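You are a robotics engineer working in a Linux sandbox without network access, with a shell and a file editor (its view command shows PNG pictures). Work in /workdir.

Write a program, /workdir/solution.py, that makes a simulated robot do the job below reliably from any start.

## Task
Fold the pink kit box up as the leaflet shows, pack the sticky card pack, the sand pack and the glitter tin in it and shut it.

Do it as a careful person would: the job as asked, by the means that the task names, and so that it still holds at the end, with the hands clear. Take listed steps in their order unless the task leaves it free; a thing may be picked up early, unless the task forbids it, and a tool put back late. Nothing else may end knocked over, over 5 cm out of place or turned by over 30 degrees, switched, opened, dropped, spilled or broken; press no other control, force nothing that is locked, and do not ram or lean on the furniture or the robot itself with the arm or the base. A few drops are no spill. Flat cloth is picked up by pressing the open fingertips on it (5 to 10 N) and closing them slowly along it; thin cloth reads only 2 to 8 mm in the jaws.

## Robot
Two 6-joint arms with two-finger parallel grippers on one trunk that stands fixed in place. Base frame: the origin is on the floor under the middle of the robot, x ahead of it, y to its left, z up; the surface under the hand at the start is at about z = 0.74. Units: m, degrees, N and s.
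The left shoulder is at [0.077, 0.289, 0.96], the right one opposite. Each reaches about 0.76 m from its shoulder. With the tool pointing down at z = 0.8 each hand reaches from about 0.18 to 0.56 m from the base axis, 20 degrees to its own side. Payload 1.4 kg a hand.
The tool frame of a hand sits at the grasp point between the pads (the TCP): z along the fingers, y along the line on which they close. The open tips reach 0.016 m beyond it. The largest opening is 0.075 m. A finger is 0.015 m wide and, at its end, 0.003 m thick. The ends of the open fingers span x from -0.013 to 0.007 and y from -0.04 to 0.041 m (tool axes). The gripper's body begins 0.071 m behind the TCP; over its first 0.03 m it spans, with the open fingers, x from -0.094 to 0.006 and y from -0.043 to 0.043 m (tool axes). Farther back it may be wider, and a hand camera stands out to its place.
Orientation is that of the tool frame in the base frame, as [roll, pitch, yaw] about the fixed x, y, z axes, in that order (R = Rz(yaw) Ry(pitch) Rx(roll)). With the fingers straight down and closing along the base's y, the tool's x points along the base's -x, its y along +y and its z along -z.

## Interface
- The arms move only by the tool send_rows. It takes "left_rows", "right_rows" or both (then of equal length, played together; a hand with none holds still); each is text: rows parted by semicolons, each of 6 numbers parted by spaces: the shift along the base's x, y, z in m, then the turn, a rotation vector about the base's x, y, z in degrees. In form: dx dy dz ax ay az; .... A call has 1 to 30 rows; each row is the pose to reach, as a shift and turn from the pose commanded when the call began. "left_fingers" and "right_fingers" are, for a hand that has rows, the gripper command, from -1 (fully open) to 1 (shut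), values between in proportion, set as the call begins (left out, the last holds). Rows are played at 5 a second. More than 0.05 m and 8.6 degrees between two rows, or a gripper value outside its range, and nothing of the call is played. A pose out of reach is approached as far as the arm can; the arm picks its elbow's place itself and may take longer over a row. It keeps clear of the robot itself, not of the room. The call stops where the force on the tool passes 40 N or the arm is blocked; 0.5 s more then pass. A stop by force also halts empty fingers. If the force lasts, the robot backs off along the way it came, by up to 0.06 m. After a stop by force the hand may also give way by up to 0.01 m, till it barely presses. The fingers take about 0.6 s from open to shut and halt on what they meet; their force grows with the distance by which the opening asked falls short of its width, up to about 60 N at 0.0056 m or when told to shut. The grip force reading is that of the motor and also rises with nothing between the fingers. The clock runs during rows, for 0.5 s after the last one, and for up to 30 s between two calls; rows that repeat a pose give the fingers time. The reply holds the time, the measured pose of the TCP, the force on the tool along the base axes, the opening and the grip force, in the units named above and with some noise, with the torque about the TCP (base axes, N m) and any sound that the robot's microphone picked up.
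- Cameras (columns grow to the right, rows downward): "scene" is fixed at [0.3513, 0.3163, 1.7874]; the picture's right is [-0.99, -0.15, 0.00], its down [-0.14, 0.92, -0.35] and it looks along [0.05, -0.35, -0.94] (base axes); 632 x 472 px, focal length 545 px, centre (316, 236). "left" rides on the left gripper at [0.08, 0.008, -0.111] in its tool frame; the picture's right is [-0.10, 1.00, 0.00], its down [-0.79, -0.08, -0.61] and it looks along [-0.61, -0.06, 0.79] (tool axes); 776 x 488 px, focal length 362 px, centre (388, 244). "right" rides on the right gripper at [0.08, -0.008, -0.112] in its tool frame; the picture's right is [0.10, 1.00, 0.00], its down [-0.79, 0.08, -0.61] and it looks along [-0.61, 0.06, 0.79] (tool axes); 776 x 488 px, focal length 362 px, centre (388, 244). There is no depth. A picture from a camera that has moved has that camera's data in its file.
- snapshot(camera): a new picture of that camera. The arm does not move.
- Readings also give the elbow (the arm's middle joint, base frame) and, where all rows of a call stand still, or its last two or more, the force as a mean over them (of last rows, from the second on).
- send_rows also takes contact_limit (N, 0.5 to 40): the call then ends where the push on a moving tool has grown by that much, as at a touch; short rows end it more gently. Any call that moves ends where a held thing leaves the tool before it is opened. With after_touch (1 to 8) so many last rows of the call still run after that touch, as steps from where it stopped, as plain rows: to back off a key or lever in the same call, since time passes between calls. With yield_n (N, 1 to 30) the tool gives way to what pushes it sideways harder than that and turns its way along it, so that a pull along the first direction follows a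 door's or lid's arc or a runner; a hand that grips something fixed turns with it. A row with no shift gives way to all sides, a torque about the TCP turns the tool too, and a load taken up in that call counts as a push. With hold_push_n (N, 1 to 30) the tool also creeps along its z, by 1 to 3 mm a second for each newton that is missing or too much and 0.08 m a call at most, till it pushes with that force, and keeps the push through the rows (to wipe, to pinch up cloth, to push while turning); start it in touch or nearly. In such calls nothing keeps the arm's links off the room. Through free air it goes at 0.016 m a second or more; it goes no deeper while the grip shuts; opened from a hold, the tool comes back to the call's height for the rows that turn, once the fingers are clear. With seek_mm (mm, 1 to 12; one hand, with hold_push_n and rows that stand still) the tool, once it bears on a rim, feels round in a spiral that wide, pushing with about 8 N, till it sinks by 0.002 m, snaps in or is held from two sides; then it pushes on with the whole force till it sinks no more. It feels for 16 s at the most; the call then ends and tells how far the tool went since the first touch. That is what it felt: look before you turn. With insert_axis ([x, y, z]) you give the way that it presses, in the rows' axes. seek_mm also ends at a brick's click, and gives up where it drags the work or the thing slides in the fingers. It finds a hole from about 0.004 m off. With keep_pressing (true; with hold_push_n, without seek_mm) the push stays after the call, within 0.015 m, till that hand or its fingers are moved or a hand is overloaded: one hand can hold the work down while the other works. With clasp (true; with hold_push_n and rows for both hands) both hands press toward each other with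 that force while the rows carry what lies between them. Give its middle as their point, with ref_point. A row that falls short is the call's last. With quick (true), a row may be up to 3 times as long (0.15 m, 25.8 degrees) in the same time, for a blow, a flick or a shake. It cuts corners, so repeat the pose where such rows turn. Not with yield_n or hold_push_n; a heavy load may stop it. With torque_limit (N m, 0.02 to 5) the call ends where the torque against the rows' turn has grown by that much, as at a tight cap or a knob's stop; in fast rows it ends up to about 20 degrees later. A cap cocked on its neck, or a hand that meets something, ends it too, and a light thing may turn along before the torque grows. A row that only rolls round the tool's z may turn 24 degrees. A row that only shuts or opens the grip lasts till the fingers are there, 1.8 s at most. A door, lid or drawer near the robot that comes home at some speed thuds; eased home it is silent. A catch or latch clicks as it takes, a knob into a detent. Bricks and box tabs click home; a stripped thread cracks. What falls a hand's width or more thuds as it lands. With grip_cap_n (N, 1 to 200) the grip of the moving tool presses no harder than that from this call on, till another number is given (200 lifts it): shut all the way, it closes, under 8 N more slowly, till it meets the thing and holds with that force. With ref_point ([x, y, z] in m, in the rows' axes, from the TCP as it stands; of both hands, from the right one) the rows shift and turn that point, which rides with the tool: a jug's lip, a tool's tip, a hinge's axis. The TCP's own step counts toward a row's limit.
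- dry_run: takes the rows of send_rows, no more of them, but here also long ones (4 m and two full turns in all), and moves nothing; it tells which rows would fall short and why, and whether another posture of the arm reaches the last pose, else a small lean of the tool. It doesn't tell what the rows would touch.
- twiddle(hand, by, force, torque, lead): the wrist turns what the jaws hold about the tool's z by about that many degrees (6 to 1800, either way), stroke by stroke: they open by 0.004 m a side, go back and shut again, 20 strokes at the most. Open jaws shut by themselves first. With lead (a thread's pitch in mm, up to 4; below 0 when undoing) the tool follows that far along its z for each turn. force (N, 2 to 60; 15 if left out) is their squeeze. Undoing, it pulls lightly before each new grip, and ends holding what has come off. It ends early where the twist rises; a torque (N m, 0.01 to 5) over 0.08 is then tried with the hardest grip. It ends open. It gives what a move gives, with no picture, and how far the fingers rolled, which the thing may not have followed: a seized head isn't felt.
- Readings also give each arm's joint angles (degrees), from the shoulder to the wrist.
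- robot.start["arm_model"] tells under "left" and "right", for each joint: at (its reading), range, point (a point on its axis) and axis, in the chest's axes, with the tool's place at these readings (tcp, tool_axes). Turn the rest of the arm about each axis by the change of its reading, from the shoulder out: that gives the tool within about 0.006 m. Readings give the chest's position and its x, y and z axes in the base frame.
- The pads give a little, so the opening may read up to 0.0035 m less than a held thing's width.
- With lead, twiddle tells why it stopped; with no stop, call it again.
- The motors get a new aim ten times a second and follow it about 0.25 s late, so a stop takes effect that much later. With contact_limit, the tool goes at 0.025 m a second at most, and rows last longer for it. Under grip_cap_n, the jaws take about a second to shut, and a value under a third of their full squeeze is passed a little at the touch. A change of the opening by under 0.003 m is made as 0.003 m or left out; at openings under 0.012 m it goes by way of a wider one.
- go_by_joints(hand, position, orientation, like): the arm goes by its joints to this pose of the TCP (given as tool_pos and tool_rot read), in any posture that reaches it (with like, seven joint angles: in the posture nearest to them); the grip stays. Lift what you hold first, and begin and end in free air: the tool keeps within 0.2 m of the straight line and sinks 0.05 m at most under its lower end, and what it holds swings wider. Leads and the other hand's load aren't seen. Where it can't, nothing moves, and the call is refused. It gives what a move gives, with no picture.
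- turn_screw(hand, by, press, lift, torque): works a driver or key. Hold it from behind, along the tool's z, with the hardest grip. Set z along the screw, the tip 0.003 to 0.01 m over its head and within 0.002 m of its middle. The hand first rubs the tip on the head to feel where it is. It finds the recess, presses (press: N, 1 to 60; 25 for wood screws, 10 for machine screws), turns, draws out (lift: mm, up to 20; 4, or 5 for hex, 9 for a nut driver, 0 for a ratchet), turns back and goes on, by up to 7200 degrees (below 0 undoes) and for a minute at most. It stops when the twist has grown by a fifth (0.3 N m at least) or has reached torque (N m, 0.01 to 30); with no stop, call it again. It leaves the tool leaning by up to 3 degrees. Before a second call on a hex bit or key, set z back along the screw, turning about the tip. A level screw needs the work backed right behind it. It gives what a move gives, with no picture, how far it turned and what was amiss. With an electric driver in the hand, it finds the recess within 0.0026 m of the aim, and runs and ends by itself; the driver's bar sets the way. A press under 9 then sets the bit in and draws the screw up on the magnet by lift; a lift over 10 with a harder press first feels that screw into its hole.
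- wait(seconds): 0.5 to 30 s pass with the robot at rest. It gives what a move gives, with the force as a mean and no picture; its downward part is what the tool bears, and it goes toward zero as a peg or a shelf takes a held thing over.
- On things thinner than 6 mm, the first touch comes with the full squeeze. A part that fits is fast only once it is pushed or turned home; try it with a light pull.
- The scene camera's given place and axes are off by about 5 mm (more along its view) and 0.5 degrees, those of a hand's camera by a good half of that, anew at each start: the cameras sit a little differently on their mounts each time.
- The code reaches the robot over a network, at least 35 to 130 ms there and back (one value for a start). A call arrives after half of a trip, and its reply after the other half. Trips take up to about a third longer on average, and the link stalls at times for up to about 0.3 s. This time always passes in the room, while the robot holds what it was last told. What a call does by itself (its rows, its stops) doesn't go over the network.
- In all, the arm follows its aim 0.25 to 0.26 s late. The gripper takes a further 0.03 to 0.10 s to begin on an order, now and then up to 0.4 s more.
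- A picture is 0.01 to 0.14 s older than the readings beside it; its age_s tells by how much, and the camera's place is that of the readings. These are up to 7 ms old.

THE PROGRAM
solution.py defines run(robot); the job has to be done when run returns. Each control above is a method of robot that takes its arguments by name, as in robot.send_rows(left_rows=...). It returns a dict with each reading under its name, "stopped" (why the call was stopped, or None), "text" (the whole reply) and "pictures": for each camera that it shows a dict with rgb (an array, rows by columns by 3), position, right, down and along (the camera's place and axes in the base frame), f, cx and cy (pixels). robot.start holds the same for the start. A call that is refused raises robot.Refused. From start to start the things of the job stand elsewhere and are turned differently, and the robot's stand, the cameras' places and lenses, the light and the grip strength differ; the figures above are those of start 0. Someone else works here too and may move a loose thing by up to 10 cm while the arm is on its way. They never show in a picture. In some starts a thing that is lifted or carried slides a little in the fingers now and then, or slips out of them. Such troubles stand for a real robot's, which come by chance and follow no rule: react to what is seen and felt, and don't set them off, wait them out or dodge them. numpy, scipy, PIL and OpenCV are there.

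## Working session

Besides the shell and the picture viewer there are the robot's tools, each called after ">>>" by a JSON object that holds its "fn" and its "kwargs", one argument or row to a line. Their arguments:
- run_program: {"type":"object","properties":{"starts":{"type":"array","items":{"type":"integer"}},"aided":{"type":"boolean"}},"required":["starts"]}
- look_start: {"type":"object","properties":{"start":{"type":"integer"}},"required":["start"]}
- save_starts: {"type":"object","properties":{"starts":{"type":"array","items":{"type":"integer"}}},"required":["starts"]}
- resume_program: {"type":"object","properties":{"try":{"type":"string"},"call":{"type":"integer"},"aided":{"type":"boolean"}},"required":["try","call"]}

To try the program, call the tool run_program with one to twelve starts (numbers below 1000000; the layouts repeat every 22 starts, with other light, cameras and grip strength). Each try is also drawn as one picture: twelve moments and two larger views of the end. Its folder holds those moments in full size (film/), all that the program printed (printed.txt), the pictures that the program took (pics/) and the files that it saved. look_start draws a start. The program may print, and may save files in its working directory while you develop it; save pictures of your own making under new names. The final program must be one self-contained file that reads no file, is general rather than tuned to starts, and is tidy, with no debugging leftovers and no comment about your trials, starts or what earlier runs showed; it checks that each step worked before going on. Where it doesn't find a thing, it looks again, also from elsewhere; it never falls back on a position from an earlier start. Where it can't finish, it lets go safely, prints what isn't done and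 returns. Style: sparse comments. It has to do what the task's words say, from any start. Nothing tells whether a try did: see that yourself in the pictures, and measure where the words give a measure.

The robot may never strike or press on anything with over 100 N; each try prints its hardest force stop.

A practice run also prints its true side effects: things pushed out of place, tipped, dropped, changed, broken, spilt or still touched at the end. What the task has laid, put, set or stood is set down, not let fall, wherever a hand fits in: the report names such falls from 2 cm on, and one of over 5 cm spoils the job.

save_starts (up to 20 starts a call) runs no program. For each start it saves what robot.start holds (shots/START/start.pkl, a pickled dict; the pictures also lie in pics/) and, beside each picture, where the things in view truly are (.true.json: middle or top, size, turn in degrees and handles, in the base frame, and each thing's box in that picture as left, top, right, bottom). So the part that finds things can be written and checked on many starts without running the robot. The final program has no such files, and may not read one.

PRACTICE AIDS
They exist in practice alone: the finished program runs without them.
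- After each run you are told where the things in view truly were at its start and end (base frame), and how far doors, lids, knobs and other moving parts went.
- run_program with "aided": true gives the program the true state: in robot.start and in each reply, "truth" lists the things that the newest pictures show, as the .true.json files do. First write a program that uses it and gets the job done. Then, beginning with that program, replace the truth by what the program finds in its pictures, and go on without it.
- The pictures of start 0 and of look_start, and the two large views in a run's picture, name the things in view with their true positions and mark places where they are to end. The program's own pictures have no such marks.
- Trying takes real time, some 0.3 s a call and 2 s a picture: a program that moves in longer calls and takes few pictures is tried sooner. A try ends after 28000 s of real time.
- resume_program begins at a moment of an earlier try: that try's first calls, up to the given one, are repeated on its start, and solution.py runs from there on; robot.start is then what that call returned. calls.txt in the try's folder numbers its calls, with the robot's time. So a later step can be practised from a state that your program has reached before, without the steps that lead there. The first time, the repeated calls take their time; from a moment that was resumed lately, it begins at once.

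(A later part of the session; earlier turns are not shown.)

```bash
cd /workdir; cat src/g_fold.py
```

```text
# How the front wall may stand after a try: locked, sprung back from that, or only raised.
FRONT_WALLS = [dict(zip(('front wall', 'wall top', 'inner wall'), angles))
               for angles in ((89, 80, 99), (52, 52, 60), (52, 50, 44), (52, 40, 10), (58, 4, 4))]
LOCKED = {**FRONT_WALLS[0], **{name + panel: 89 for name in NAME.values() for panel in ('side', 'front ear')}}
SPINS = (0, -25, 25, -45, 45, -65, 65)
LEANS = [(0, 0), *product((18, 36), (0, -45, 45, -90, 90))]


def best(options):
    return max(options, key=lambda option: option[0], default=(-np.inf, None))


def ranked(options):
    return sorted(options, key=lambda option: -option[0])


def offset(place, goal):
    """How far a place is from another; up to 1 it is there."""
    return max(np.hypot(place[0] - goal[0], place[1] - goal[1]) / .018, abs(wrap(place[2] - goal[2])) / 5)


@cache
def strain(grip, place, act, angle=84):
    """What an act of a grip costs with the box at a place; more the nearer the arm is to its limits."""
    box = Box.lying(*place, {name + 'side': angle if angle > 30 else 45 for name in NAME.values()})
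    poses = {'take': lambda: grip.approach(box) + [grip.pose(box)] + grip.scoop(box) * (angle <= 30),
             'carry': lambda: [grip.pose(box).lifted(10)],
             'release': lambda: [grip.pose(box).back(55)],
             'fold': lambda: [grip.pose(box, 153), grip.pose(box, 120)]}[act]()
    ease = grip.arm.ease(poses, 30 if act in ('take', 'release') else 5, least=0) - (2 if act == 'fold' else 0)
    return np.inf if ease <= 0 else max(0, 10 - ease) ** 2 / 10 + 3 * max(0, 4 - ease) ** 2


class Carrier(Bench):
    """Takes the box by a wall and turns it to where the hands can work on it."""

    def angle(self, crease):
        return self.box.angles[crease]

    def corners(self):
        return self.box.local(np.vstack(self.box.outlines())) / 1000

    def open_sides(self):
        return tuple(s for s in NAME if self.angle(NAME[s] + 'side') < 68)

    def grips(self):
        if self.angle('inner wall') > 60:
            return [Grip(arm, 0, camera, lean) for arm, camera, lean in product(self.arms, (1, -1), (8, 24))]
        return [Grip(arm, s, camera, lean) for arm, s, camera, lean in product(self.arms, NAME, (1, -1), (0, 10, 27, 39))
                if lean < 30 or s not in self.open_sides()]

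    @staticmethod
    def dragging(arm, points, rolls=(0,)):
        """The easiest axes for a fingertip that goes along these points, and their ease."""
        path = [points[0] + UP * .06, *points, points[-1] + UP * .06]
        leans = [(tilt + abs(roll) / 9, leaning(arm.hand, points[len(points) // 2], tilt, azimuth, roll))
                 for (tilt, azimuth), roll in product([*LEANS, (50, 0), (18, 180), (36, 180)], rolls)]
        return best((min(arm.ease([Aim(at, axes) for at in path], 0, least=0), 12) - tilt / 12, axes) for tilt, axes in leans)

    def drag_plan(self, gain, spins):
        """The way that the box slides, and the fingertips that press on it: each with its arm, its spot and its axes."""
        middle, yaw, found = self.box.at(BLANK_MIDDLE), self.box.yaw(), (-np.inf, None)
        spots = sorted([(0, -90 if self.angle('front wall') < 10 else -30, 1.2), (0, 210, 1.2)],
                       key=lambda spot: -self.box.at(spot)[1])
        for spin, x, y in product(spins, (.4, .43, .46), (-.08, -.02, .03)):
            shift = np.array([x, y, middle[2]]) - middle
            boxes = [Box(middle + shift * t - rot_z(yaw + spin * t) @ BLANK_MIDDLE / 1000, rot_z(yaw + spin * t), self.box.angles)
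                     for t in np.linspace(0, 1, 11)]
            cost, worth = abs(spin) / 30 + 10 * norm(shift), cache(lambda: gain(boxes[7]))
            for team in [list(zip(self.arms, spots))] if spin else [[(arm, (0, 0, 1.2))] for arm in self.arms] * bool(norm(shift) > .04):
                eases, leans = zip(*[self.dragging(arm, [box.at(spot) for box in boxes[::2]]) for arm, spot in team])
                ease, fingers = min(eases), [(*member, axes) for member, axes in zip(team, leans)]
                if ease > 0 and spin:
                    ease = min(ease, *(500 * between(*[arm.shapes(Aim(box.at(spot), axes), 0) for arm, spot, axes in fingers]) - 12
                                       for box in boxes[::2]))
                if ease > max(0, found[0] + cost):
                    found = best([found, (min(ease, worth()) - cost, (boxes, fingers))])
        if found[1] is None:
            raise Failed('the hands can\'t slide the box')
        return found[1]

    def drag(self, gain, spins):
        """Slides the box under one fingertip, or turns it under two, to where the gain is greatest."""
        boxes, fingers = self.drag_plan(gain, spins)
        paths = {}
        for arm, spot, axes in fingers:
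            self.reach(arm, lambda: Aim(self.box.at(spot), axes).lifted(60), 0)
            start = self.land(arm, Aim(self.box.at(spot), axes))
            arm.move(start.pressing(9))
            shifts = np.array([box.at(spot) - boxes[0].at(spot) for box in boxes])
            pulls = 5.4 * unit(np.gradient(shifts, axis=0)) - 9 * UP
            paths[arm] = [start.moved(shift, pull) for shift, pull in zip(shifts, pulls)] + [start.moved(shifts[-1])]
        self.link.together(paths, zip(*paths.values()), .012)
        self.box = boxes[7]
        self.link.together(paths, [[arm.aim.lifted(60) for arm in paths]])

    def neighbours(self, goal):
        """Places for the box, each with those that it can go on to; from outside the zone it first goes straight in."""
        corners, start = self.corners(), self.box.lie()
        grid = product(np.arange(.34, .54, .03), np.arange(-.13, .13, .04), range(-180, 180, 15))
        places = {tuple(np.round(zoned(Box.lying(*place), corners).lie(), 2)) for place in grid}
        way = np.array(zoned(self.box, corners).lie()) - start
        entry = [tuple(start + way * t) for t in np.linspace(0, 1, int(norm(way[:2]) / .04 + 1.8))]
        places = np.array([*places, goal, entry[-1]])
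        steps = np.hypot(cdist(places[:, :2], places[:, :2]) / .04, wrap(places[:, None, 2] - places[:, 2]) / 15)
        near = {tuple(place): [(tuple(places[k]), row[k]) for k in np.nonzero(row < 1.5)[0]] for place, row in zip(places, steps)}
        return {**near, **{place: [(then, 1)] for place, then in zip(entry, entry[1:])}}

    def taking(self, grip, place, flat):
        misses = sum(each == grip and offset(at, place) < 2 for each, at in self.missed)
        return 25 * misses + strain(grip, place, 'take', int(np.ceil(self.angle(NAME[grip.s] + 'side'))) if grip.s in flat else 84)

    def strokes(self, goal, held, last):
        """The states by which the box gets to the goal with its sides folded: place, grip and open sides."""
        near, grips, order = self.neighbours(goal), self.grips() + [last] * bool(last), count()
        queue, seen = [(0, 0, 0, [(self.box.lie(), held, self.open_sides())])], set()
        while queue:
            _, _, cost, path = heappop(queue)
            place, grip, flat = state = path[-1]
            if state in seen:
                continue
            seen.add(state)
            if not flat and grip == last and (place == goal or len(path) < 3 and offset(place, goal) < .4):
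                return path
            if grip is None:
                moves = [((place, each, flat), 30 + self.taking(each, place, flat)) for each in grips]
            else:
                moves = [((other, grip, flat), step * (1 + strain(grip, other, 'carry') / 3)) for other, step in near[place] if step]
                moves.append(((place, None, flat), strain(grip, place, 'release')))
                if grip.s in flat:
                    moves.append(((place, grip, tuple(s for s in flat if s != grip.s)), strain(grip, place, 'fold')))
            for state, step in moves:
                if step < np.inf and state not in seen:
                    ahead = abs(wrap(state[0][2] - goal[2])) / 15 + 30 * sum(s != (state[1] or [0, 0])[1] for s in state[2])
                    heappush(queue, (cost + step + ahead, next(order), cost + step, path + [state]))
        return None

    def carry(self, grip, places):
        arm, route = grip.arm, [Box.lying(*place, self.box.angles) for place in places]
        if len(route) > 1:
            lift = 6 if self.angle('back wall') > 20 else 14
            self.box = route[len(route) // 2]
            arm.move(arm.aim.lifted(lift), *[grip.pose(box).lifted(lift) for box in route], step=.025, holding=True)
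            self.box = route[-1]
            arm.settle()
            arm.move(grip.pose(self.box))

    def scoop(self, grip):
        """Bends up a side that lies too low for a deep grip."""
        arm = grip.arm
        self.reach(arm, lambda: grip.scoop(self.box)[0], 26)
        _, before, under = grip.scoop(self.box)
        arm.move(before)
        arm.settle()
        arm.move(under, step=.015)
        arm.move(grip.pose(self.box, 36), grip=0, step=.005)
        self.pinch(arm)
        self.expect({NAME[grip.s] + 'side': 46})
        arm.move(*[grip.pose(self.box, angle).lifted(9) for angle in (50, 75, 100, 75)], grip.pose(self.box, 48).lifted(3), step=.01)
        self.release(arm, 30, 40)

    def take(self, grip, press=0):
        arm = grip.arm
        if grip.s and self.angle(NAME[grip.s] + 'side') <= 30:
            self.scoop(grip)
        self.reach(arm, lambda: grip.approach(self.box)[0], 30)
        _, before, around = grip.approach(self.box)
        arm.move(before)
        arm.move(around, step=.015)
        arm.settle()
        self.pinch(arm, *((1, 5) if grip.s else (5, 12)))
        arm.move(grip.pose(self.box).pressing(press), step=.01)

    def overfold(self, grip):
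        grip.arm.move(*[grip.pose(self.box, angle).pressing(3) for angle in np.linspace(88, 151, 8)])
        self.link.wait(3)
        grip.arm.move(*[grip.pose(self.box, angle) for angle in np.linspace(151, 88, 5)])
        self.expect({NAME[grip.s] + 'side': 84, **{NAME[grip.s] + end + 'ear': -9 for end in END.values()}})

    def stroke(self, goal, last=None):
        """Does what one grip can do towards the goal; tells whether it still holds the box, as the last grip does."""
        path = self.strokes(goal, None, last)
        if path is None:
            return self.drag(lambda box: -min(50, *(self.taking(grip, box.lie(), self.open_sides()) for grip in self.grips())),
                             SPINS if self.angle('back wall') < 16 else (0,))
        grip = path[1][1]
        self.missed.append((grip, self.box.lie()))
        self.take(grip)
        self.missed.pop()
        path = self.strokes(goal, grip, last) or path[1:]
        held = list(takewhile(lambda state: state[1], path))
        for k, (_, states) in enumerate(groupby(held, lambda state: state[2])):
            if k:
                self.overfold(grip)
            self.carry(grip, [state[0] for state in states])
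        if len(held) < len(path):
            self.release(grip.arm)
        return len(held) == len(path)

    def bring(self, goal, last=None, slack=1):
        for _ in range(6):
            if not last and offset(self.box.lie(), goal) <= slack or self.stroke(goal, last):
                return
            self.inspect()
        raise Failed('the box doesn\'t get to its place')

    def hold_at(self, goal, lean, along=0):
        """The left hand takes the front wall and holds the box down at this place."""
        self.bring(goal, Grip(self.left, 0, 1, lean, along))
        self.left.move(self.left.aim.pressing(6))


class Folder(Carrier):
    """The folds, in the leaflet's order. Card springs back, so each is bent well past its angle."""

    def lever_plan(self, box):
        """The easiest way for one hand to lift a side's edge while the other holds the opposite side down."""
        options, found = [], (0, None)
        for s in NAME:
            x, _, z = np.vstack(levered(box, s, 36).outlines()).T
            if np.any((x < STAND + .005) & (z > TABLE + .025)):
                continue
            for arm, camera, lean in product(self.arms, (1, -1), (0, 12, -12, 25)):
                poses = lever_poses(box, s, camera, lean)
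                cost = abs(lean) / 6 + 100 * max(0, .3 - poses[0].p[0]) + self.random.uniform(0, .5)
                options.append((min(arm.ease(poses, 75, least=0), 14) - cost, Grip(arm, s, camera, lean), poses))
        for ease, grip, poses in ranked(options)[:5]:
            if ease <= found[0]:
                break
            holder, shapes = self.other(grip.arm), [grip.arm.shapes(pose, 75) for pose in poses[:4]]
            for y, (tilt, azimuth), roll in product((0, -30, 30), LEANS, (0, -60, 60)):
                at = box.at((-93 * grip.s, y, 1.2))
                aim = Aim(at, leaning(holder.hand, at, tilt, azimuth, roll), -18 * UP)
                value = min(holder.ease([aim, aim.lifted(50)], 0, least=0), ease) - abs(y) / 10
                if value > found[0]:
                    holding = holder.shapes(aim, 0)
                    above = holding[0][:, 2] > TABLE + .03
                    value = min(value, *(500 * between(holding, each) - 8 for each in shapes), *(
                        800 * np.min((levered(box, grip.s, angle).distance(holding[0]) - RADII)[above]) - 2 for angle in (24, 36)))
                    found = best([found, (value, (grip, box.local(at), box.R.T @ aim.R))])
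        return found

    def lever(self, grip, hold_at, hold_axes):
        """Lifts a side's edge with a fingertip, bends the opposite crease by it, and grips the raised side."""
        arm, holder, s = grip.arm, self.other(grip.arm), grip.s

        def edge(point, tilt=8, force=ZERO):
            return on_edge(self.box, s, grip.camera, grip.lean, point, tilt, force)
        self.reach(holder, lambda: self.box.aim(hold_at, hold_axes).lifted(50), 0)
        held = self.land(holder, self.box.aim(hold_at, hold_axes)).pressing(18)
        holder.move(held)
        self.reach(arm, lambda: edge((131 * s, 0, 60)), 75)
        landed = low = self.land(arm, edge((131 * s, 0, -1.2)))
        inwards = -s * self.box.R[:, 0]
        # As the joints turn back, their friction may lift the tip off the table.
        for way in (.002, .004):
            arm.move(low.moved(inwards * way, -3 * UP))
            low = low.lifted(min(0, landed.p[2] - arm.where()[2]) * 1000)
        arm.move(*[low.moved(inwards * .01, inwards * push - 3 * UP) for push in (2, 4, 6, 8, 8)], step=.003)
        touch = np.array([self.box.local(arm.where())[0], 0, self.box.local(landed.p)[2]])
        arm.take_aim(edge(touch, force=-8 * s * X - 2.5 * UP))

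        def lifting(angle, push=8):
            along, across = np.array([s * cos(angle), 0, sin(angle)]), np.array([-s * sin(angle), 0, cos(angle)])
            aim = edge(touch + (along - s * X) * 197.5, np.interp(angle, [12, 26], [8, 4]), across * min(1, angle / 20) - along * push)
            return aim, held.moved(force=held.force - .4 * aim.force * [1, 1, 0])
        self.link.together((arm, holder), [lifting(0)])
        self.link.together((arm, holder), map(lifting, np.r_[.6, 1.2, 2, 3.2, 4.6, np.linspace(7, 26, 9)]))
        self.link.wait(2)
        slid = norm(arm.where() - arm.aim.p) > .01
        self.link.together((arm, holder), [lifting(12), lifting(10, 0), (edge(touch + (20 * s, 0, 35)), held)], step=.015)
        if slid:
            raise Failed('the fingertip slid off the blank\'s edge')
        under = [edge(swung(s, angle, radius), 40, UP * angle / 8)
                 for angle, radius in ((8, 222), (1.3, 213), (1.5, 190), (10, 178), (20, 178), (31, 178))]
        arm.move(*under[:2], step=.02)
        arm.settle()
        arm.move(*under[2:], step=.015)
        flat, opposite = self.box, NAME[-s] + 'side'
        arm.move(grip.pose(flat.tipped(opposite, 34), 12).pressing(-4), step=.012, grip=0)
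        self.link.wait(1.5)
        self.pinch(arm)
        self.box = flat.tipped(opposite, 34)
        holder.move(held.moved(), held.back(60))
        self.rest(holder)
        self.box = flat
        self.expect({opposite: 15, NAME[s] + 'side': 38})
        arm.move(*[grip.pose(flat.tipped(opposite, 34 * (1 - t)), 12 + 76 * t).lifted(4) for t in np.linspace(.2, 1, 5)],
                 grip.pose(flat, 48).lifted(4), step=.02)
        self.release(arm, 30, 40)

    def fold_sides(self):
        lower, higher = sorted(self.angle(name + 'side') for name in NAME.values())
        if lower > 6 or higher > 30:
            return self.stroke(MIDDLE)
        ease, plan = self.lever_plan(self.box)
        if ease < 2:
            return self.drag(lambda box: self.lever_plan(box)[0] - 8 * abs(cos(box.yaw())), SPINS)
        self.lever(*plan)

    def open_ears(self):
        return [(s, end) for end, s in product((1, -1), NAME) if self.angle(NAME[s] + END[end] + 'ear') < 72]

    def fold_ears(self):
        self.fold_ear(*self.open_ears()[0])

    def fold_ear(self, s, end):
        arm = self.right if end > 0 else self.left
        self.bring(MIDDLE)
        self.take(Grip(self.other(arm), s, -end, 35, -44 if end > 0 else 36), 8)

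        def pushing(angle, off=5):
            return on_ear(self.box.bent({NAME[s] + 'side': 88}), s, end, angle, off)
        self.reach(arm, lambda: pushing(-11, 14).lifted(45), 0)
        arm.move(pushing(-11, 14), *map(pushing, np.linspace(-11, 159 + 2 * end, 18)))
        self.expect({NAME[s] + END[end] + 'ear': 90})
        self.link.wait(2.5)
        arm.move(*map(pushing, (135, 115, 95, 75)), pushing(75).lifted(50))
        self.release(self.other(arm))

    def front_locked(self):
        return self.angle('front wall') > 80 and self.angle('wall top') + self.angle('inner wall') > 150

    def lift_under(self, holder, arm, axes, outside, inside, lift):
        """The holder lifts the box, the other hand's shut fingers go under its end, and the box is set down on them."""
        held = holder.aim
        self.reach(arm, lambda: self.box.aim((0, outside, 70), axes), 0)
        holder.move(held.lifted(lift), step=.02, holding=True)
        arm.move(self.box.aim((0, outside, 8), axes))
        arm.settle()
        arm.move(self.box.aim((0, inside, 8), axes))
        holder.move(held.moved(), held, step=.01)

    def raise_front(self):
        """Stands the front wall up, with the left hand behind it; gives how far the inner wall is rolled over."""
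        arm, holder = self.left, self.right
        raised, rolled = self.angle('front wall'), self.angle('wall top') + self.angle('inner wall')
        if raised > 25 and rolled > 35:
            self.reach(arm, lambda: backing_front(self.box, 35).back(45), 62)
            arm.move(backing_front(self.box, 35), backing_front(self.box, 0).moved(force=self.box.R[:, 1] * 5), step=.012)
            self.expect({'front wall': 86})
            return 105 if rolled > 85 else 75
        if raised < 25:
            self.lift_under(holder, arm, from_front(57), -195, -150, 40)
        else:
            self.reach(arm, lambda: behind_front(self.box, raised - 15).back(40), 0)
        arm.move(*[behind_front(self.box, angle) for angle in range(15, 91, 15) if angle > raised - 25], step=.02)
        self.expect({'front wall': 86, 'wall top': 6, 'inner wall': 6})
        self.look(arm, holder, moved=3)
        if self.angle('front wall') < 55:
            self.blocking = list(NAME) if self.angle('front wall') < 25 else []
            raise Failed('the front wall doesn\'t rise')
        return 0

    def fold_front(self):
        if self.blocking:
            return self.fold_ear(self.blocking.pop(), -1)
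        self.bring(MIDDLE)
        self.take(Grip(self.right, 1, 1, 30, 30), 8)
        self.roll_in(self.raise_front())

    def roll_in(self, start):
        arm = self.left
        self.expect(*FRONT_WALLS)
        for angle in range(start, 166, 15):
            aim, gap = rolling(self.box, angle)
            arm.move(aim, grip=gap, step=.006)
        for _ in range(3):
            self.squeeze()
            if self.seat_tabs():
                break
        self.release(arm, 30, 50)
        self.release(self.right)
        self.note_lock()

    def squeeze(self):
        """Shuts the double wall; a pull helps its tabs over the base."""
        arm, closed = self.left, rolling(self.box, 180)[0]
        closed = closed.lifted(min(0, arm.where()[2] - closed.p[2]) * 1000)
        for pull, cap in ((4, 30), (10, 50), (16, 50)):
            with suppress(Failed):
                arm.move(closed.pressing(-pull), grip=0, grip_cap_n=cap)
                arm.grip(0)
            if arm.gap() < 10:
                break

    def seat_tabs(self):
        """Presses on the pinched wall while the grip eases, which drags the tabs into their slots; tells if they caught."""
        arm, pinched = self.left, self.left.aim

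        def here():
            return pinched.lifted((arm.where()[2] - pinched.p[2]) * 1000)
        for cap in (30, 24, 20, 17, 14, 12):
            if not self.tabs_home():
                with suppress(Failed):
                    arm.move(here().pressing(23), grip=0, grip_cap_n=cap)
                    arm.grip(0)
        arm.move(here(), grip=0, grip_cap_n=4)
        arm.grip(0)
        return arm.gap() < 11

    def note_lock(self):
        if self.tabs_home():
            self.fast = set(LOCKED)
            self.box = self.box.bent(LOCKED)
            self.otherwise.clear()

    def press_tabs(self):
        """Presses on the wall's top; failing that, pinches the wall, which brings the tabs over their slots again."""
        if not self.front_locked():
            return self.fold_front()
        arm = self.left
        self.expect(*FRONT_WALLS)

        def on_top():
            return self.box.aim((0, -65.5, 47), frame(-UP, X))
        self.bring(MIDDLE, slack=3)
        self.reach(arm, lambda: on_top().lifted(35), 0)
        landed = self.land(arm, on_top())
        for push in (12, 19, 25, 30):
            if not self.tabs_home():
                arm.move(*[landed.pressing(push)] * 3)
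        arm.move(landed, landed.lifted(40))
        if not self.tabs_home():
            self.hold_at(MIDDLE, 8)
            self.seat_tabs()
            self.release(arm, 30, 50)
        self.note_lock()

    def tabs_home(self):
        return self.link.sounds.count('click') >= 2

    def raise_back(self):
        arm = self.right
        self.hold_at(MIDDLE, 8)
        self.lift_under(self.left, arm, from_behind(55, 25), 300, 255, 35)
        arm.move(*[behind_lid(self.box, *angles, 143, 1.6) for angles in (
            (12, 8), (30, 13), (45, 14), (60, 15), (75, 16), (90, 18), (70, 10))],
                 behind_lid(self.box, 45, 2, 143, 0), behind_lid(self.box, 28, 0, 143, 0), step=.025)
        self.expect({'back wall': 36, 'lid': 2})
        arm.move(arm.aim.back(50))
        self.release(self.left, 30, 50)

    def bend(self, pose, start, peak, rest):
        """The right hand takes a panel of the lid, bends it over and lets it come back."""
        arm = self.right
        self.reach(arm, lambda: pose(start).back(50), 32 if start < 45 else 18)
        arm.move(pose(start).back(35))
        arm.move(pose(start), step=.02)
        arm.settle()
        self.pinch(arm)
        arm.move(*map(pose, np.linspace(start, peak, 12)[1:]))
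        self.link.wait(2.5)
        arm.move(*map(pose, np.linspace(peak, rest, 5)))
        self.release(arm, 24, 45)

    def open_wings(self):
        return [s for s in NAME if self.angle(NAME[s] + 'lid wing') < 73]

    def fold_wings(self):
        if self.angle('back wall') < 16:
            return self.raise_back()
        s = self.open_wings()[0]
        wing = NAME[s] + 'lid wing'
        self.hold_at(WING_PLACE[s], 16)
        self.bend(lambda angle: on_wing(self.box, s, angle), max(20, self.angle(wing)), 156, 88)
        self.expect({wing: 87})
        self.release(self.left, 30, 50)

    def flap_open(self):
        return self.angle('lid flap') < 55

    def pin(self):
        """The left hand holds the box down by the top of its front wall."""
        self.bring(MIDDLE)
        self.reach(self.left, lambda: on_rim(self.box, 40), 10)
        self.left.move(self.land(self.left, on_rim(self.box)).moved(force=self.box.R @ [0, 5, -20]))

    def fold_flap(self):
        if self.lid_rise() < 16:
            return self.raise_back()
        self.pin()
        start = self.angle('lid flap')
        self.bend(lambda angle: on_flap(self.box, np.interp(angle, [start, 90], [0, 1]), angle), start, 122, 70)
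        self.expect({'lid flap': 69, 'back wall': 28})
        self.left.move(self.left.aim.moved(), self.left.aim.back(50))

    def lid_rise(self):
        return self.angle('back wall') + .7 * self.angle('lid')

    def stand_lid(self):
        """The right hand pushes the lid up, or the wall under it if it is creased already, and stays behind the wall."""
        arm = self.right

        def pushing():
            low = np.clip(self.lid_rise() - 14, 8, 35)
            if self.angle('lid') < 35:
                return [behind_lid(self.box, low, 0, 112, 0),
                        *[behind_lid(self.box, *angles, 112) for angles in ((35, 6), (50, 10), (62, 12))]]
            low = np.clip(self.angle('back wall') - 15, 10, 35)
            path = [behind_lid(self.box, wall, 0, -7, 4) for wall in np.linspace(low + 8, 88, 7)]
            return [behind_lid(self.box, low, 0, 20, 0), *path, path[-1].back(45)]
        self.reach(arm, lambda: pushing()[0].back(50), 0)
        arm.move(*pushing(), step=.025)
        arm.move(*[spanning(self.box, wall, max(lid, self.angle('lid')), 4)
                   for wall, lid in ((60, 8), (75, 12), (90, 16), (90, 32), (90, 45))], step=.012, grip=66)
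        arm.move(backing(self.box, force=[0, -2, -4]), step=.008)
        self.expect({'back wall': 90, 'lid': 45})

    def shut(self):
        if self.lid_rise() < 13:
            return self.raise_back()
        if self.open_wings():
            return self.fold_wings()
        if self.flap_open():
            return self.fold_flap()
        arm, backer, self.pressed = self.left, self.right, False
        self.pin()
        self.stand_lid()
        box = self.box
        arm.move(arm.aim.moved(), on_rim(box, 10), on_rim(box, 14, -105), step=.015)
        above = tucking(box, 90, 135, 22, -9)
        arm.move(above.moved(box.R @ [0, -.07, .02]), grip=42)
        self.look(arm, moved=5)
        box, backed = self.box, backer.aim
        above = tucking(box, 90, 135, 22, -9)
        arm.move(above.lifted(20))
        arm.move(above, tucking(box, 89, 157, 20), step=.01)
        arm.settle()
        for angle, beyond, push in ((157, 8, 2), (157, 2, 4), (157, -4, 5), (162, -5, 5), (167, -5, 5), (168, 14, 0)):
            aim = tucking(box, 88, angle, beyond, push=push)
            self.link.together((arm, backer), [(aim if push else aim.pressing(3), backed.moved(force=box.R[:, 1] * -max(push, 1)))], .006)
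        self.box = Box(box.at((0, -7, 0)), box.R, box.angles)
        self.expect({'back wall': 89, 'lid': 90, 'lid flap': 91, 'wall top': 89, 'inner wall': 90})
        arm.move(on_lid(self.box, 14, 22).pressing(3), step=.005)
        self.press_home(22)
        backer.move(backing(box, 84), backing(box, 84).back(50))
        arm.move(on_lid(self.box, 50, 22), step=.015)

    def press_home(self, finger):
        """The left hand presses the lid till it lies level with the walls."""
        arm, level = self.left, on_lid(self.box, 0, finger)
        for push in range(4, 32, 3):
            arm.move(*[level.pressing(push)] * 2, step=.005)
            if arm.where()[2] < level.p[2] - .001:
                break
        self.link.wait(2)

    def press_lid(self):
        """Presses twice, as the back wall may settle after the first time and lift the lid."""
        if not self.tucked():
            return self.shut()
        self.reach(self.left, lambda: on_lid(self.box, 55), 0)
        self.left.move(on_lid(self.box, 20))
        for up in (20, 50):
            self.press_home(0)
            self.left.move(on_lid(self.box, up), step=.015)
        self.expect({'back wall': 89, 'lid': 91})
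        self.pressed = True

    def lid_gap(self):
        """By how many degrees the lid stands open."""
        return 180 - self.angle('back wall') - self.angle('lid')

    def tucked(self):
        return self.angle('back wall') > 72 and self.lid_gap() < 11

    def lid_home(self):
        return self.pressed and self.tucked() and self.lid_gap() < 6
```

```bash
cd /workdir; cat src/a_arm.py
```

```text
"""Folds the kit box, packs it and shuts it."""
import re
from collections import Counter, namedtuple
from contextlib import suppress
from functools import cache
from heapq import heappop, heappush
from itertools import count, groupby, permutations, product, takewhile

import cv2
import numpy as np
from scipy.spatial.distance import cdist
from scipy.spatial.transform import Rotation

TABLE = 0.74
STAND, FAR = 0.172, 0.69
X, Y, UP = np.eye(3)
ZERO = np.zeros(3)
DOWN = np.diag([-1., 1, -1])
TIP = np.array([.0015, 0, .014])
SIDE = {'left': 1, 'right': -1}
LIMITS = np.array([[-148, 173], [-88, 118], [16, 175], [-88, 88], [2, 178], [-118, 118.]])
STIFFNESS = np.array([4.4, 7.1, 4.4, .39, .33, .18])
FRICTION = np.array([.08, .24, .14, .45, .55, .62])
FLEX = np.array([.01, .028, .01, .44, .43, .1])
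FLANGE = np.array([[0, 0, 1.], [0, 1, 0], [-1, 0, 0]])
# An arm's errors: joint offsets, base shift, base tilt, link lengths, sag, camera shift, camera turn.
ERROR_MEAN = np.r_[0, .65, -.1, 0, 0, 0, 0, 0, -3.3, 0, -1, -1.7, -1.4, -.5, 0, .28, .05, .44, .43, 0, np.zeros(6)]
ERROR_SD = np.r_[1, .5, .5, 2, 2, 2.5, 10, 6, 3, .15, .2, .8, .8, .6, .01, .1, .1, .15, .15, .05, [1.9] * 3, [.25] * 3]


class Failed(Exception):
    pass


class Slipped(Failed):
    pass


def sin(a):
    return np.sin(np.radians(a))


def cos(a):
    return np.cos(np.radians(a))


def atan2(y, x):
    return np.degrees(np.arctan2(y, x))


def wrap(a):
    return (a + 180) % 360 - 180


def norm(v):
    return np.sqrt(np.sum(np.square(v), -1))


def unit(v):
    return np.asarray(v, float) / (norm(v)[..., None] + 1e-12)


def dot(a, b):
    return np.sum(a * b, -1)


def turn(v):
    return cv2.Rodrigues(np.radians(np.asarray(v, float)))[0]


def turn_of(R):
    return np.degrees(Rotation.from_matrix(R).as_rotvec())


def rot_x(a):
    return turn([a, 0, 0])


def rot_y(a):
    return turn([0, a, 0])


def rot_z(a):
    return turn([0, 0, a])


def frame(z, x):
    """Tool axes with the fingers along z and the camera's side towards x."""
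    z = unit(z)
    x = unit(x - np.dot(x, z) * z)
    return np.array([x, np.cross(z, x), z]).T


def pad(sign, gap):
    """The tip of one finger, in the tool's axes."""
    return TIP + Y * np.sign(sign) * gap / 2000


def arm_base(hand):
    return np.array([.06, .3 * SIDE[hand], .96])


def chain(hand, q, link=ZERO):
    """The joints' points and axes, and the tool's pose."""
    s, base = SIDE[hand], arm_base(hand)
    R0 = rot_z(-s * q[0])
    shoulder = base + R0[:, 0] * .02
    R1 = R0 @ rot_y(q[1])
    elbow = shoulder + R1[:, 2] * (.264 + link[0])
    R2 = R1 @ rot_y(q[2] - 90)
    fore = elbow + R2 @ [.245 + link[1], 0, .06 + .24 * link[1]]
    R3 = R2 @ rot_y(q[3])
    wrist = fore + R3[:, 0] * (.074 + link[2])
    R4 = R3 @ rot_z(s * (q[4] - 90))
    R5 = R4 @ rot_x(-s * q[5])
    points = np.array([base, shoulder, elbow, fore, wrist, wrist])
    axes = np.array([-s * UP, R0[:, 1], R0[:, 1], R0[:, 1], s * R3[:, 2], -s * R4[:, 0]])
    return points, axes, wrist + R5 @ [.1663, 0, -.044], R5 @ FLANGE


def inverse(hand, p, R):
    s = SIDE[hand]
    w = p - .1663 * R[:, 2] - .044 * R[:, 0] - arm_base(hand)
    yaw = atan2(w[1], w[0])
    z = rot_z(-yaw) @ R[:, 2]
    pitch, swing = atan2(-z[2], z[0]), atan2(z[1], np.hypot(z[0], z[2]))
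    M = (rot_z(yaw) @ rot_y(pitch) @ rot_z(swing)).T @ R @ FLANGE.T
    r, u = np.hypot(w[0], w[1]) - .02 - .074 * cos(pitch), w[2] + .074 * sin(pitch)
    upper, fore = .264, np.hypot(.245, .06)
    c = (r * r + u * u - upper ** 2 - fore ** 2) / (2 * upper * fore)
    if abs(c) > 1:
        return None
    bend = np.degrees(np.arccos(c))
    shoulder = atan2(r, u) - atan2(fore * sin(bend), upper + fore * c)
    elbow = bend + atan2(.06, .245)
    return np.array([-s * yaw, shoulder, elbow, pitch - shoulder - elbow + 90, 90 + s * swing,
                     -s * atan2(M[2, 1], M[1, 1])])


def within_limits(q):
    return q is not None and np.all(q > LIMITS[:, 0]) and np.all(q < LIMITS[:, 1])


def levers(hand, q, point):
    """The joints' torques for each newton at a point of the tool."""
    points, axes, p, R = chain(hand, q)
    return np.cross(axes, p + R @ point - points)


def gravity(hand, q):
    P, A, p, R = chain(hand, q)
    masses = [(1.47, (P[1] + P[2]) / 2), (.98, (P[2] + P[3]) / 2),
              (.47, P[3] + (P[4] - P[3]) * .676 + SIDE[hand] * A[4] * .03),
              (.4, P[4] + R[:, 2] * .01), (.7, p - R @ [.035, 0, .09])]
    torque = np.zeros(6)
    for j, (mass, centre) in enumerate(masses, 2):
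        d = centre - P[:j]
        torque[:j] -= 9.81 * mass * (A[:j, 0] * d[:, 1] - A[:j, 1] * d[:, 0])
    return torque / [1, 10, 5, 1, 1, 1]


def true_pose(hand, q, error):
    p, R = chain(hand, q + error[:6] + error[14:20] * gravity(hand, q), error[11:14] / 1000)[2:]
    tilt = turn([error[9], error[10], 0])
    return arm_base(hand) + tilt @ (p - arm_base(hand)) + error[6:9] / 1000, tilt @ R


def camera_mount(hand, error):
    s = SIDE[hand]
    axes = frame([-.6088, -.0596 * s, .791], np.array([-.0974 * s, .9952, 0]))
    return np.array([.0803, .0078 * s, -.1119]) + error[20:23] / 1000, turn(error[23:26]) @ axes


def camera_pose(hand, q, error):
    (p, R), (at, axes) = true_pose(hand, q, error), camera_mount(hand, error)
    return p + R @ at, R @ axes


def hand_balls():
    """Balls that fill a hand: x, y, z, radius, and the finger that each moves with."""
    balls = []
    for z, r in ((12.5, 3.5), (6, 3.5), (-1, 4), (-9, 4.5), (-19, 6), (-32, 8), (-46, 11), (-60, 12)):
        edge = np.interp(z, [-71, -55, 9, 15], [-80, -60, -13, -5])
        for x in np.linspace(edge + r, 7 - r, 2 + int((7 - edge - 2 * r) / (1.7 * r))):
            balls += [(x, s * (r - 2 * (r < 5)), z, r, s) for s in (1, -1)]
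    balls += [(x, y, -86, 18, 0) for x in np.linspace(-79, -9, 4) for y in np.linspace(-30, 30, 4)]
    balls += [(-44, 0, z, 35, 0) for z in (-115, -150, -190)]
    balls += [(20, 0, -128, 10, 0), (38, 0, -128, 10, 0), (56, 0, -126, 10, 0), (86, 0, -119, 28, 0)]
    return np.array(balls) / [1000, 1000, 1000, 1000, 1]


HAND = hand_balls()
FINGERS = int(np.sum(HAND[:, 4] != 0))
RADII = np.r_[HAND[:, 3], [.036] * 3, [.046] * 12]


def body(hand, q, p, R, gap):
    """The middles of the balls that fill the hand and the arm."""
    joints, axes = chain(hand, q)[:2]
    t = np.linspace(0, 1, 6)[:, None]
    forearm = turn(axes[2] * 13.8) @ unit(joints[2] - joints[3]) * .21
    wrist = joints[4] + np.outer([0, 0, .74], joints[3] - joints[4]) + np.outer([0, .07, .03], axes[4] * SIDE[hand])
    return np.vstack([p + (HAND[:, :3] + np.outer(HAND[:, 4], Y) * gap / 2000) @ R.T, wrist,
                      joints[3] + forearm * t, joints[2] + (joints[1] - joints[2]) * t])


def apart(one, other):
    return np.min(cdist(one, other) - RADII[:, None] - RADII)


def between(shapes, others):
    return min(map(apart, shapes, others))


def room(points, far):
    """How far the hand and the forearm keep from the robot's stand, its trunk and the leaflet's end of the table."""
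    x, y, z = points[:-6].T
    stand = np.maximum(x - STAND, z - .92)
    trunk = np.maximum(x - .14, abs(y) - .16)
    return np.min(np.min([stand, trunk, far - x + .6 * (z - TABLE)], 0) - RADII[:-6])


class Aim:
    """A pose for a point of the tool, and the force and torque that it is to exert there."""

    def __init__(self, p, R, force=ZERO, point=TIP, torque=ZERO):
        self.p, self.R, self.point = np.array(p, float), R, np.array(point, float)
        self.force, self.torque = np.array(force, float), np.array(torque, float)

    def tcp(self):
        return self.p - self.R @ self.point

    def moved(self, shift=ZERO, force=ZERO):
        return Aim(self.p + shift, self.R, force, self.point)

    def lifted(self, mm):
        return self.moved(UP * mm / 1000)

    def back(self, mm):
        return self.moved(-self.R[:, 2] * mm / 1000)

    def pressing(self, newtons):
        return self.moved(force=-UP * newtons)

    def towards(self, end, rows):
        p, v = self.tcp() + self.R @ end.point, turn_of(end.R @ self.R.T)
        return [Aim(p + (end.p - p) * t, turn(v * t) @ self.R, self.force + (end.force - self.force) * t, end.point,
                    self.torque + (end.torque - self.torque) * t) for t in np.arange(1, rows + 1) / rows]


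class Arm:
    """Works in true poses, and leads the soft joints by their friction and their load."""

    def __init__(self, link, hand):
        self.link, self.hand = link, hand
        self.error = ERROR_MEAN.copy()
        self.command, self.adrift = self.reading(), False
        self.forget()

    def forget(self):
        self.wanted, self.lead = self.joints(), np.zeros(6)
        self.aim = Aim(*true_pose(self.hand, self.wanted, self.error), point=ZERO)

    def reading(self):
        last = self.link.last
        return (np.array(last[self.hand + '_tool_pos'], float),
                Rotation.from_euler('xyz', last[self.hand + '_tool_rot'], degrees=True).as_matrix())

    def joints(self):
        coarse = np.delete(self.link.last[self.hand + '_joint angles'], 2)
        fine = inverse(self.hand, *self.reading())
        return fine if fine is not None and abs(fine - coarse).max() < 1 else coarse

    def gap(self):
        return self.link.last[self.hand + '_finger_gap'] * 1000

    def force(self):
        """The force that the tool exerts, from how far the joints trail their command."""
        q, commanded = self.joints(), inverse(self.hand, *self.command)
        if commanded is None:
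            return ZERO
        A = levers(self.hand, q, self.aim.point) / (STIFFNESS * FRICTION)[:, None]
        return np.linalg.lstsq(A, (commanded - q - self.lead) / FRICTION, rcond=None)[0]

    def flexed(self, touching=False):
        q = self.joints()
        if touching or norm(self.aim.force) > 1:
            return q - FLEX * (levers(self.hand, q, self.aim.point) @ self.force())
        return q

    def where(self):
        p, R = true_pose(self.hand, self.flexed(True), self.error)
        return p + R @ self.aim.point

    def take_aim(self, aim):
        """Goes on from this aim, where the tool already is."""
        self.aim, self.wanted = aim, self.solve(aim)

    def body(self, q=None, gap=None):
        q = self.flexed() if q is None else q
        return body(self.hand, q, *true_pose(self.hand, q, self.error), self.gap() if gap is None else gap)

    def joints_for(self, aim, rounds=3):
        p, R = aim.tcp(), aim.R
        for _ in range(rounds):
            q = inverse(self.hand, p, R)
            if q is None:
                return None
            at, axes = true_pose(self.hand, q, self.error)
            p, R = p + aim.tcp() - at, aim.R @ axes.T @ R
        return inverse(self.hand, p, R)

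    def solve(self, aim):
        q = self.joints_for(aim, 2)
        if not within_limits(q):
            self.forget()
            raise Failed('a pose is out of the %s hand\'s reach' % self.hand)
        return q

    def posed(self, aim, gap=30):
        q = self.joints_for(aim, 1)
        return (None, None) if q is None else (q, body(self.hand, q, aim.tcp(), aim.R, gap))

    def ease(self, aims, gap=30, beside=None, least=-5):
        """How well the poses keep from the joints' limits, the room and the other arm; under 0 they fail."""
        worst = 99
        for aim in aims:
            q, points = self.posed(aim, gap)
            if q is None:
                return -99
            worst = min(worst, np.min(q - LIMITS[:, 0]) - 2, np.min(LIMITS[:, 1] - q) - 2, (q[2] - 14) ** 2 / 70 - 3,
                        500 * room(points, self.link.far), 1000 * np.min((points[:, 2] - RADII)[FINGERS:] - TABLE),
                        99 if beside is None else 500 * apart(points, beside) - 5)
            if worst < least:
                break
        return worst

    def led(self, q, aim):
        """The joint angles to command for the aim's force."""
        torque = levers(self.hand, q, aim.point) @ aim.force + chain(self.hand, q)[1] @ aim.torque
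        return q + torque * (1 / STIFFNESS + FLEX)

    def loaded(self, q, aim):
        return chain(self.hand, self.led(q, aim) + self.lead)[2:]

    def shapes(self, aim, gap):
        """The arm's balls as they truly stand, and as the robot reckons them when it keeps its arms apart."""
        q, points = self.posed(aim, gap)
        return points, body(self.hand, self.led(q, aim), *chain(self.hand, self.led(q, aim))[2:], gap)

    def rows_to(self, end, step):
        start = self.aim
        rows = max(norm(end.p - start.tcp() - start.R @ end.point) / step, norm(end.tcp() - start.tcp()) / .04,
                   norm(turn_of(end.R @ start.R.T)) / 6.5, abs(self.solve(end) - self.wanted).max() / 7,
                   norm(end.force - start.force) / 5)
        return max(1, int(np.ceil(rows - 1e-3)))

    def plan(self, end, rows):
        poses = []
        for self.aim in self.aim.towards(end, rows):
            q = self.solve(self.aim)
            self.lead = np.clip(self.lead + 2 * (q - self.wanted), -FRICTION, FRICTION)
            self.wanted = q
            poses.append(self.loaded(q, self.aim))
        return poses

    def move(self, *aims, step=.04, grip=None, **options):
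        poses = [pose for aim in aims for pose in self.plan(aim, self.rows_to(aim, step))]
        self.link.play({self: poses}, {self: grip}, **options)

    def settle(self):
        bias = np.zeros(6)
        for _ in range(2):
            miss = self.wanted - self.joints()
            if norm(np.radians(miss) @ levers(self.hand, self.wanted, self.aim.point)) < .0007:
                break
            off = abs(miss) > .3 * FRICTION
            same = off & (self.lead * miss > .9 * FRICTION * abs(miss))
            bias += np.clip(miss, -FRICTION, FRICTION) * same
            self.lead = np.where(off, FRICTION * np.sign(miss), self.lead)
            self.link.play({self: [self.loaded(self.wanted + bias, self.aim)]})

    def grip(self, gap, **options):
        self.link.play({self: [self.command] * 3}, {self: gap}, **options)

    def follow(self, route, aim, grip=None, **options):
        poses = []
        for q in route:
            start, self.wanted = self.wanted, q
            self.lead = np.clip(2 * (q - start), -FRICTION, FRICTION)
            reach = norm(chain(self.hand, q)[2] - chain(self.hand, start)[2])
            rows = int(max(abs(q - start).max() / 6.5, reach / .04)) + 1
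            poses += poses[-1:] + [chain(self.hand, start + (q - start) * t + self.lead)[2:]
                                   for t in np.arange(1, rows + 1) / rows]
        self.aim = aim
        self.link.play({self: poses}, {self: grip}, **options)


class Link:
    """Sends commanded poses to the robot as rows."""

    def __init__(self, robot):
        self.robot, self.last, self.sounds, self.far = robot, robot.start, '', FAR
        self.arms = [Arm(self, hand) for hand in SIDE]

    def wait(self, seconds):
        self.heard(self.robot.wait(seconds=seconds))

    def heard(self, reply):
        self.last = reply
        self.sounds += str(reply.get('heard') or '')

    def play(self, paths, grips=None, holding=False, **options):
        """Unless the hand is to be holding something, it goes on where a thing leaves the fingers."""
        paths = {arm: self.divided([arm.command] + path) for arm, path in paths.items()}
        while any(paths.values()):
            number = min(30, max(map(len, paths.values())))
            call, ends = dict(options), {}
            for arm, path in paths.items():
                part = (path + (path[-1:] or [arm.command]) * number)[:number]
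                p0, R0 = arm.command
                call[arm.hand + '_rows'] = '; '.join(
                    '%.5f %.5f %.5f %.3f %.3f %.3f' % (*(p - p0), *turn_of(R @ R0.T)) for p, R in part)
                if (grips or {}).get(arm) is not None:
                    call[arm.hand + '_fingers'] = float(np.clip(1 - grips[arm] / 37.5, -1, 1))
                ends[arm] = part[-1]
            reply = self.robot.send_rows(**call)
            for arm in ends:
                arm.command = ends[arm]
            self.heard(reply)
            stopped = self.last['stopped'] or ''
            if not stopped and 'short by' not in self.last['text']:
                paths = {arm: path[number:] for arm, path in paths.items()}
                continue
            # A stop makes the measured pose the commanded one, for both hands.
            row = re.search(r'row (\d+)', stopped)
            if 'left the tool' in stopped and row and not holding:
                paths = {arm: self.divided([arm.reading()] + (paths.get(arm, [])[int(row.group(1)):] or [arm.command]))
                         for arm in self.arms}
                for arm in self.arms:
                    arm.command = arm.reading()
                continue
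            for arm in self.arms if stopped else paths:
                arm.command = arm.reading()
                arm.adrift = True
                if not stopped:
                    self.anchor(arm)
                arm.forget()
            raise (Slipped if 'left the tool' in stopped else Failed)(stopped or 'the arm fell short of a pose')

    def anchor(self, arm):
        """Makes the commanded pose known again."""
        p, R = arm.reading()
        with suppress(self.robot.Refused):
            self.heard(self.robot.go_by_joints(
                hand=arm.hand, position=list(p + UP * .01), orientation=list(self.last[arm.hand + '_tool_rot']),
                like=list(self.last[arm.hand + '_joint angles'])))
            arm.command, arm.adrift = (p + UP * .01, R), False

    @staticmethod
    def divided(poses):
        out = []
        for (p0, R0), (p1, R1) in zip(poses, poses[1:]):
            v = turn_of(R1 @ R0.T)
            rows = int(max(norm(p1 - p0) / .048, norm(v) / 8.3)) + 1
            out += [(p0 + (p1 - p0) * k / rows, turn(v * k / rows) @ R0) for k in range(1, rows + 1)]
        return out

    def together(self, arms, stages, step=.04):
        """Moves the arms in step; each stage has an aim for each."""
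        paths = {arm: [] for arm in arms}
        for aims in stages:
            rows = max(arm.rows_to(aim, step) for arm, aim in zip(arms, aims))
            for arm, aim in zip(arms, aims):
                paths[arm] += arm.plan(aim, rows)
        self.play(paths)
```

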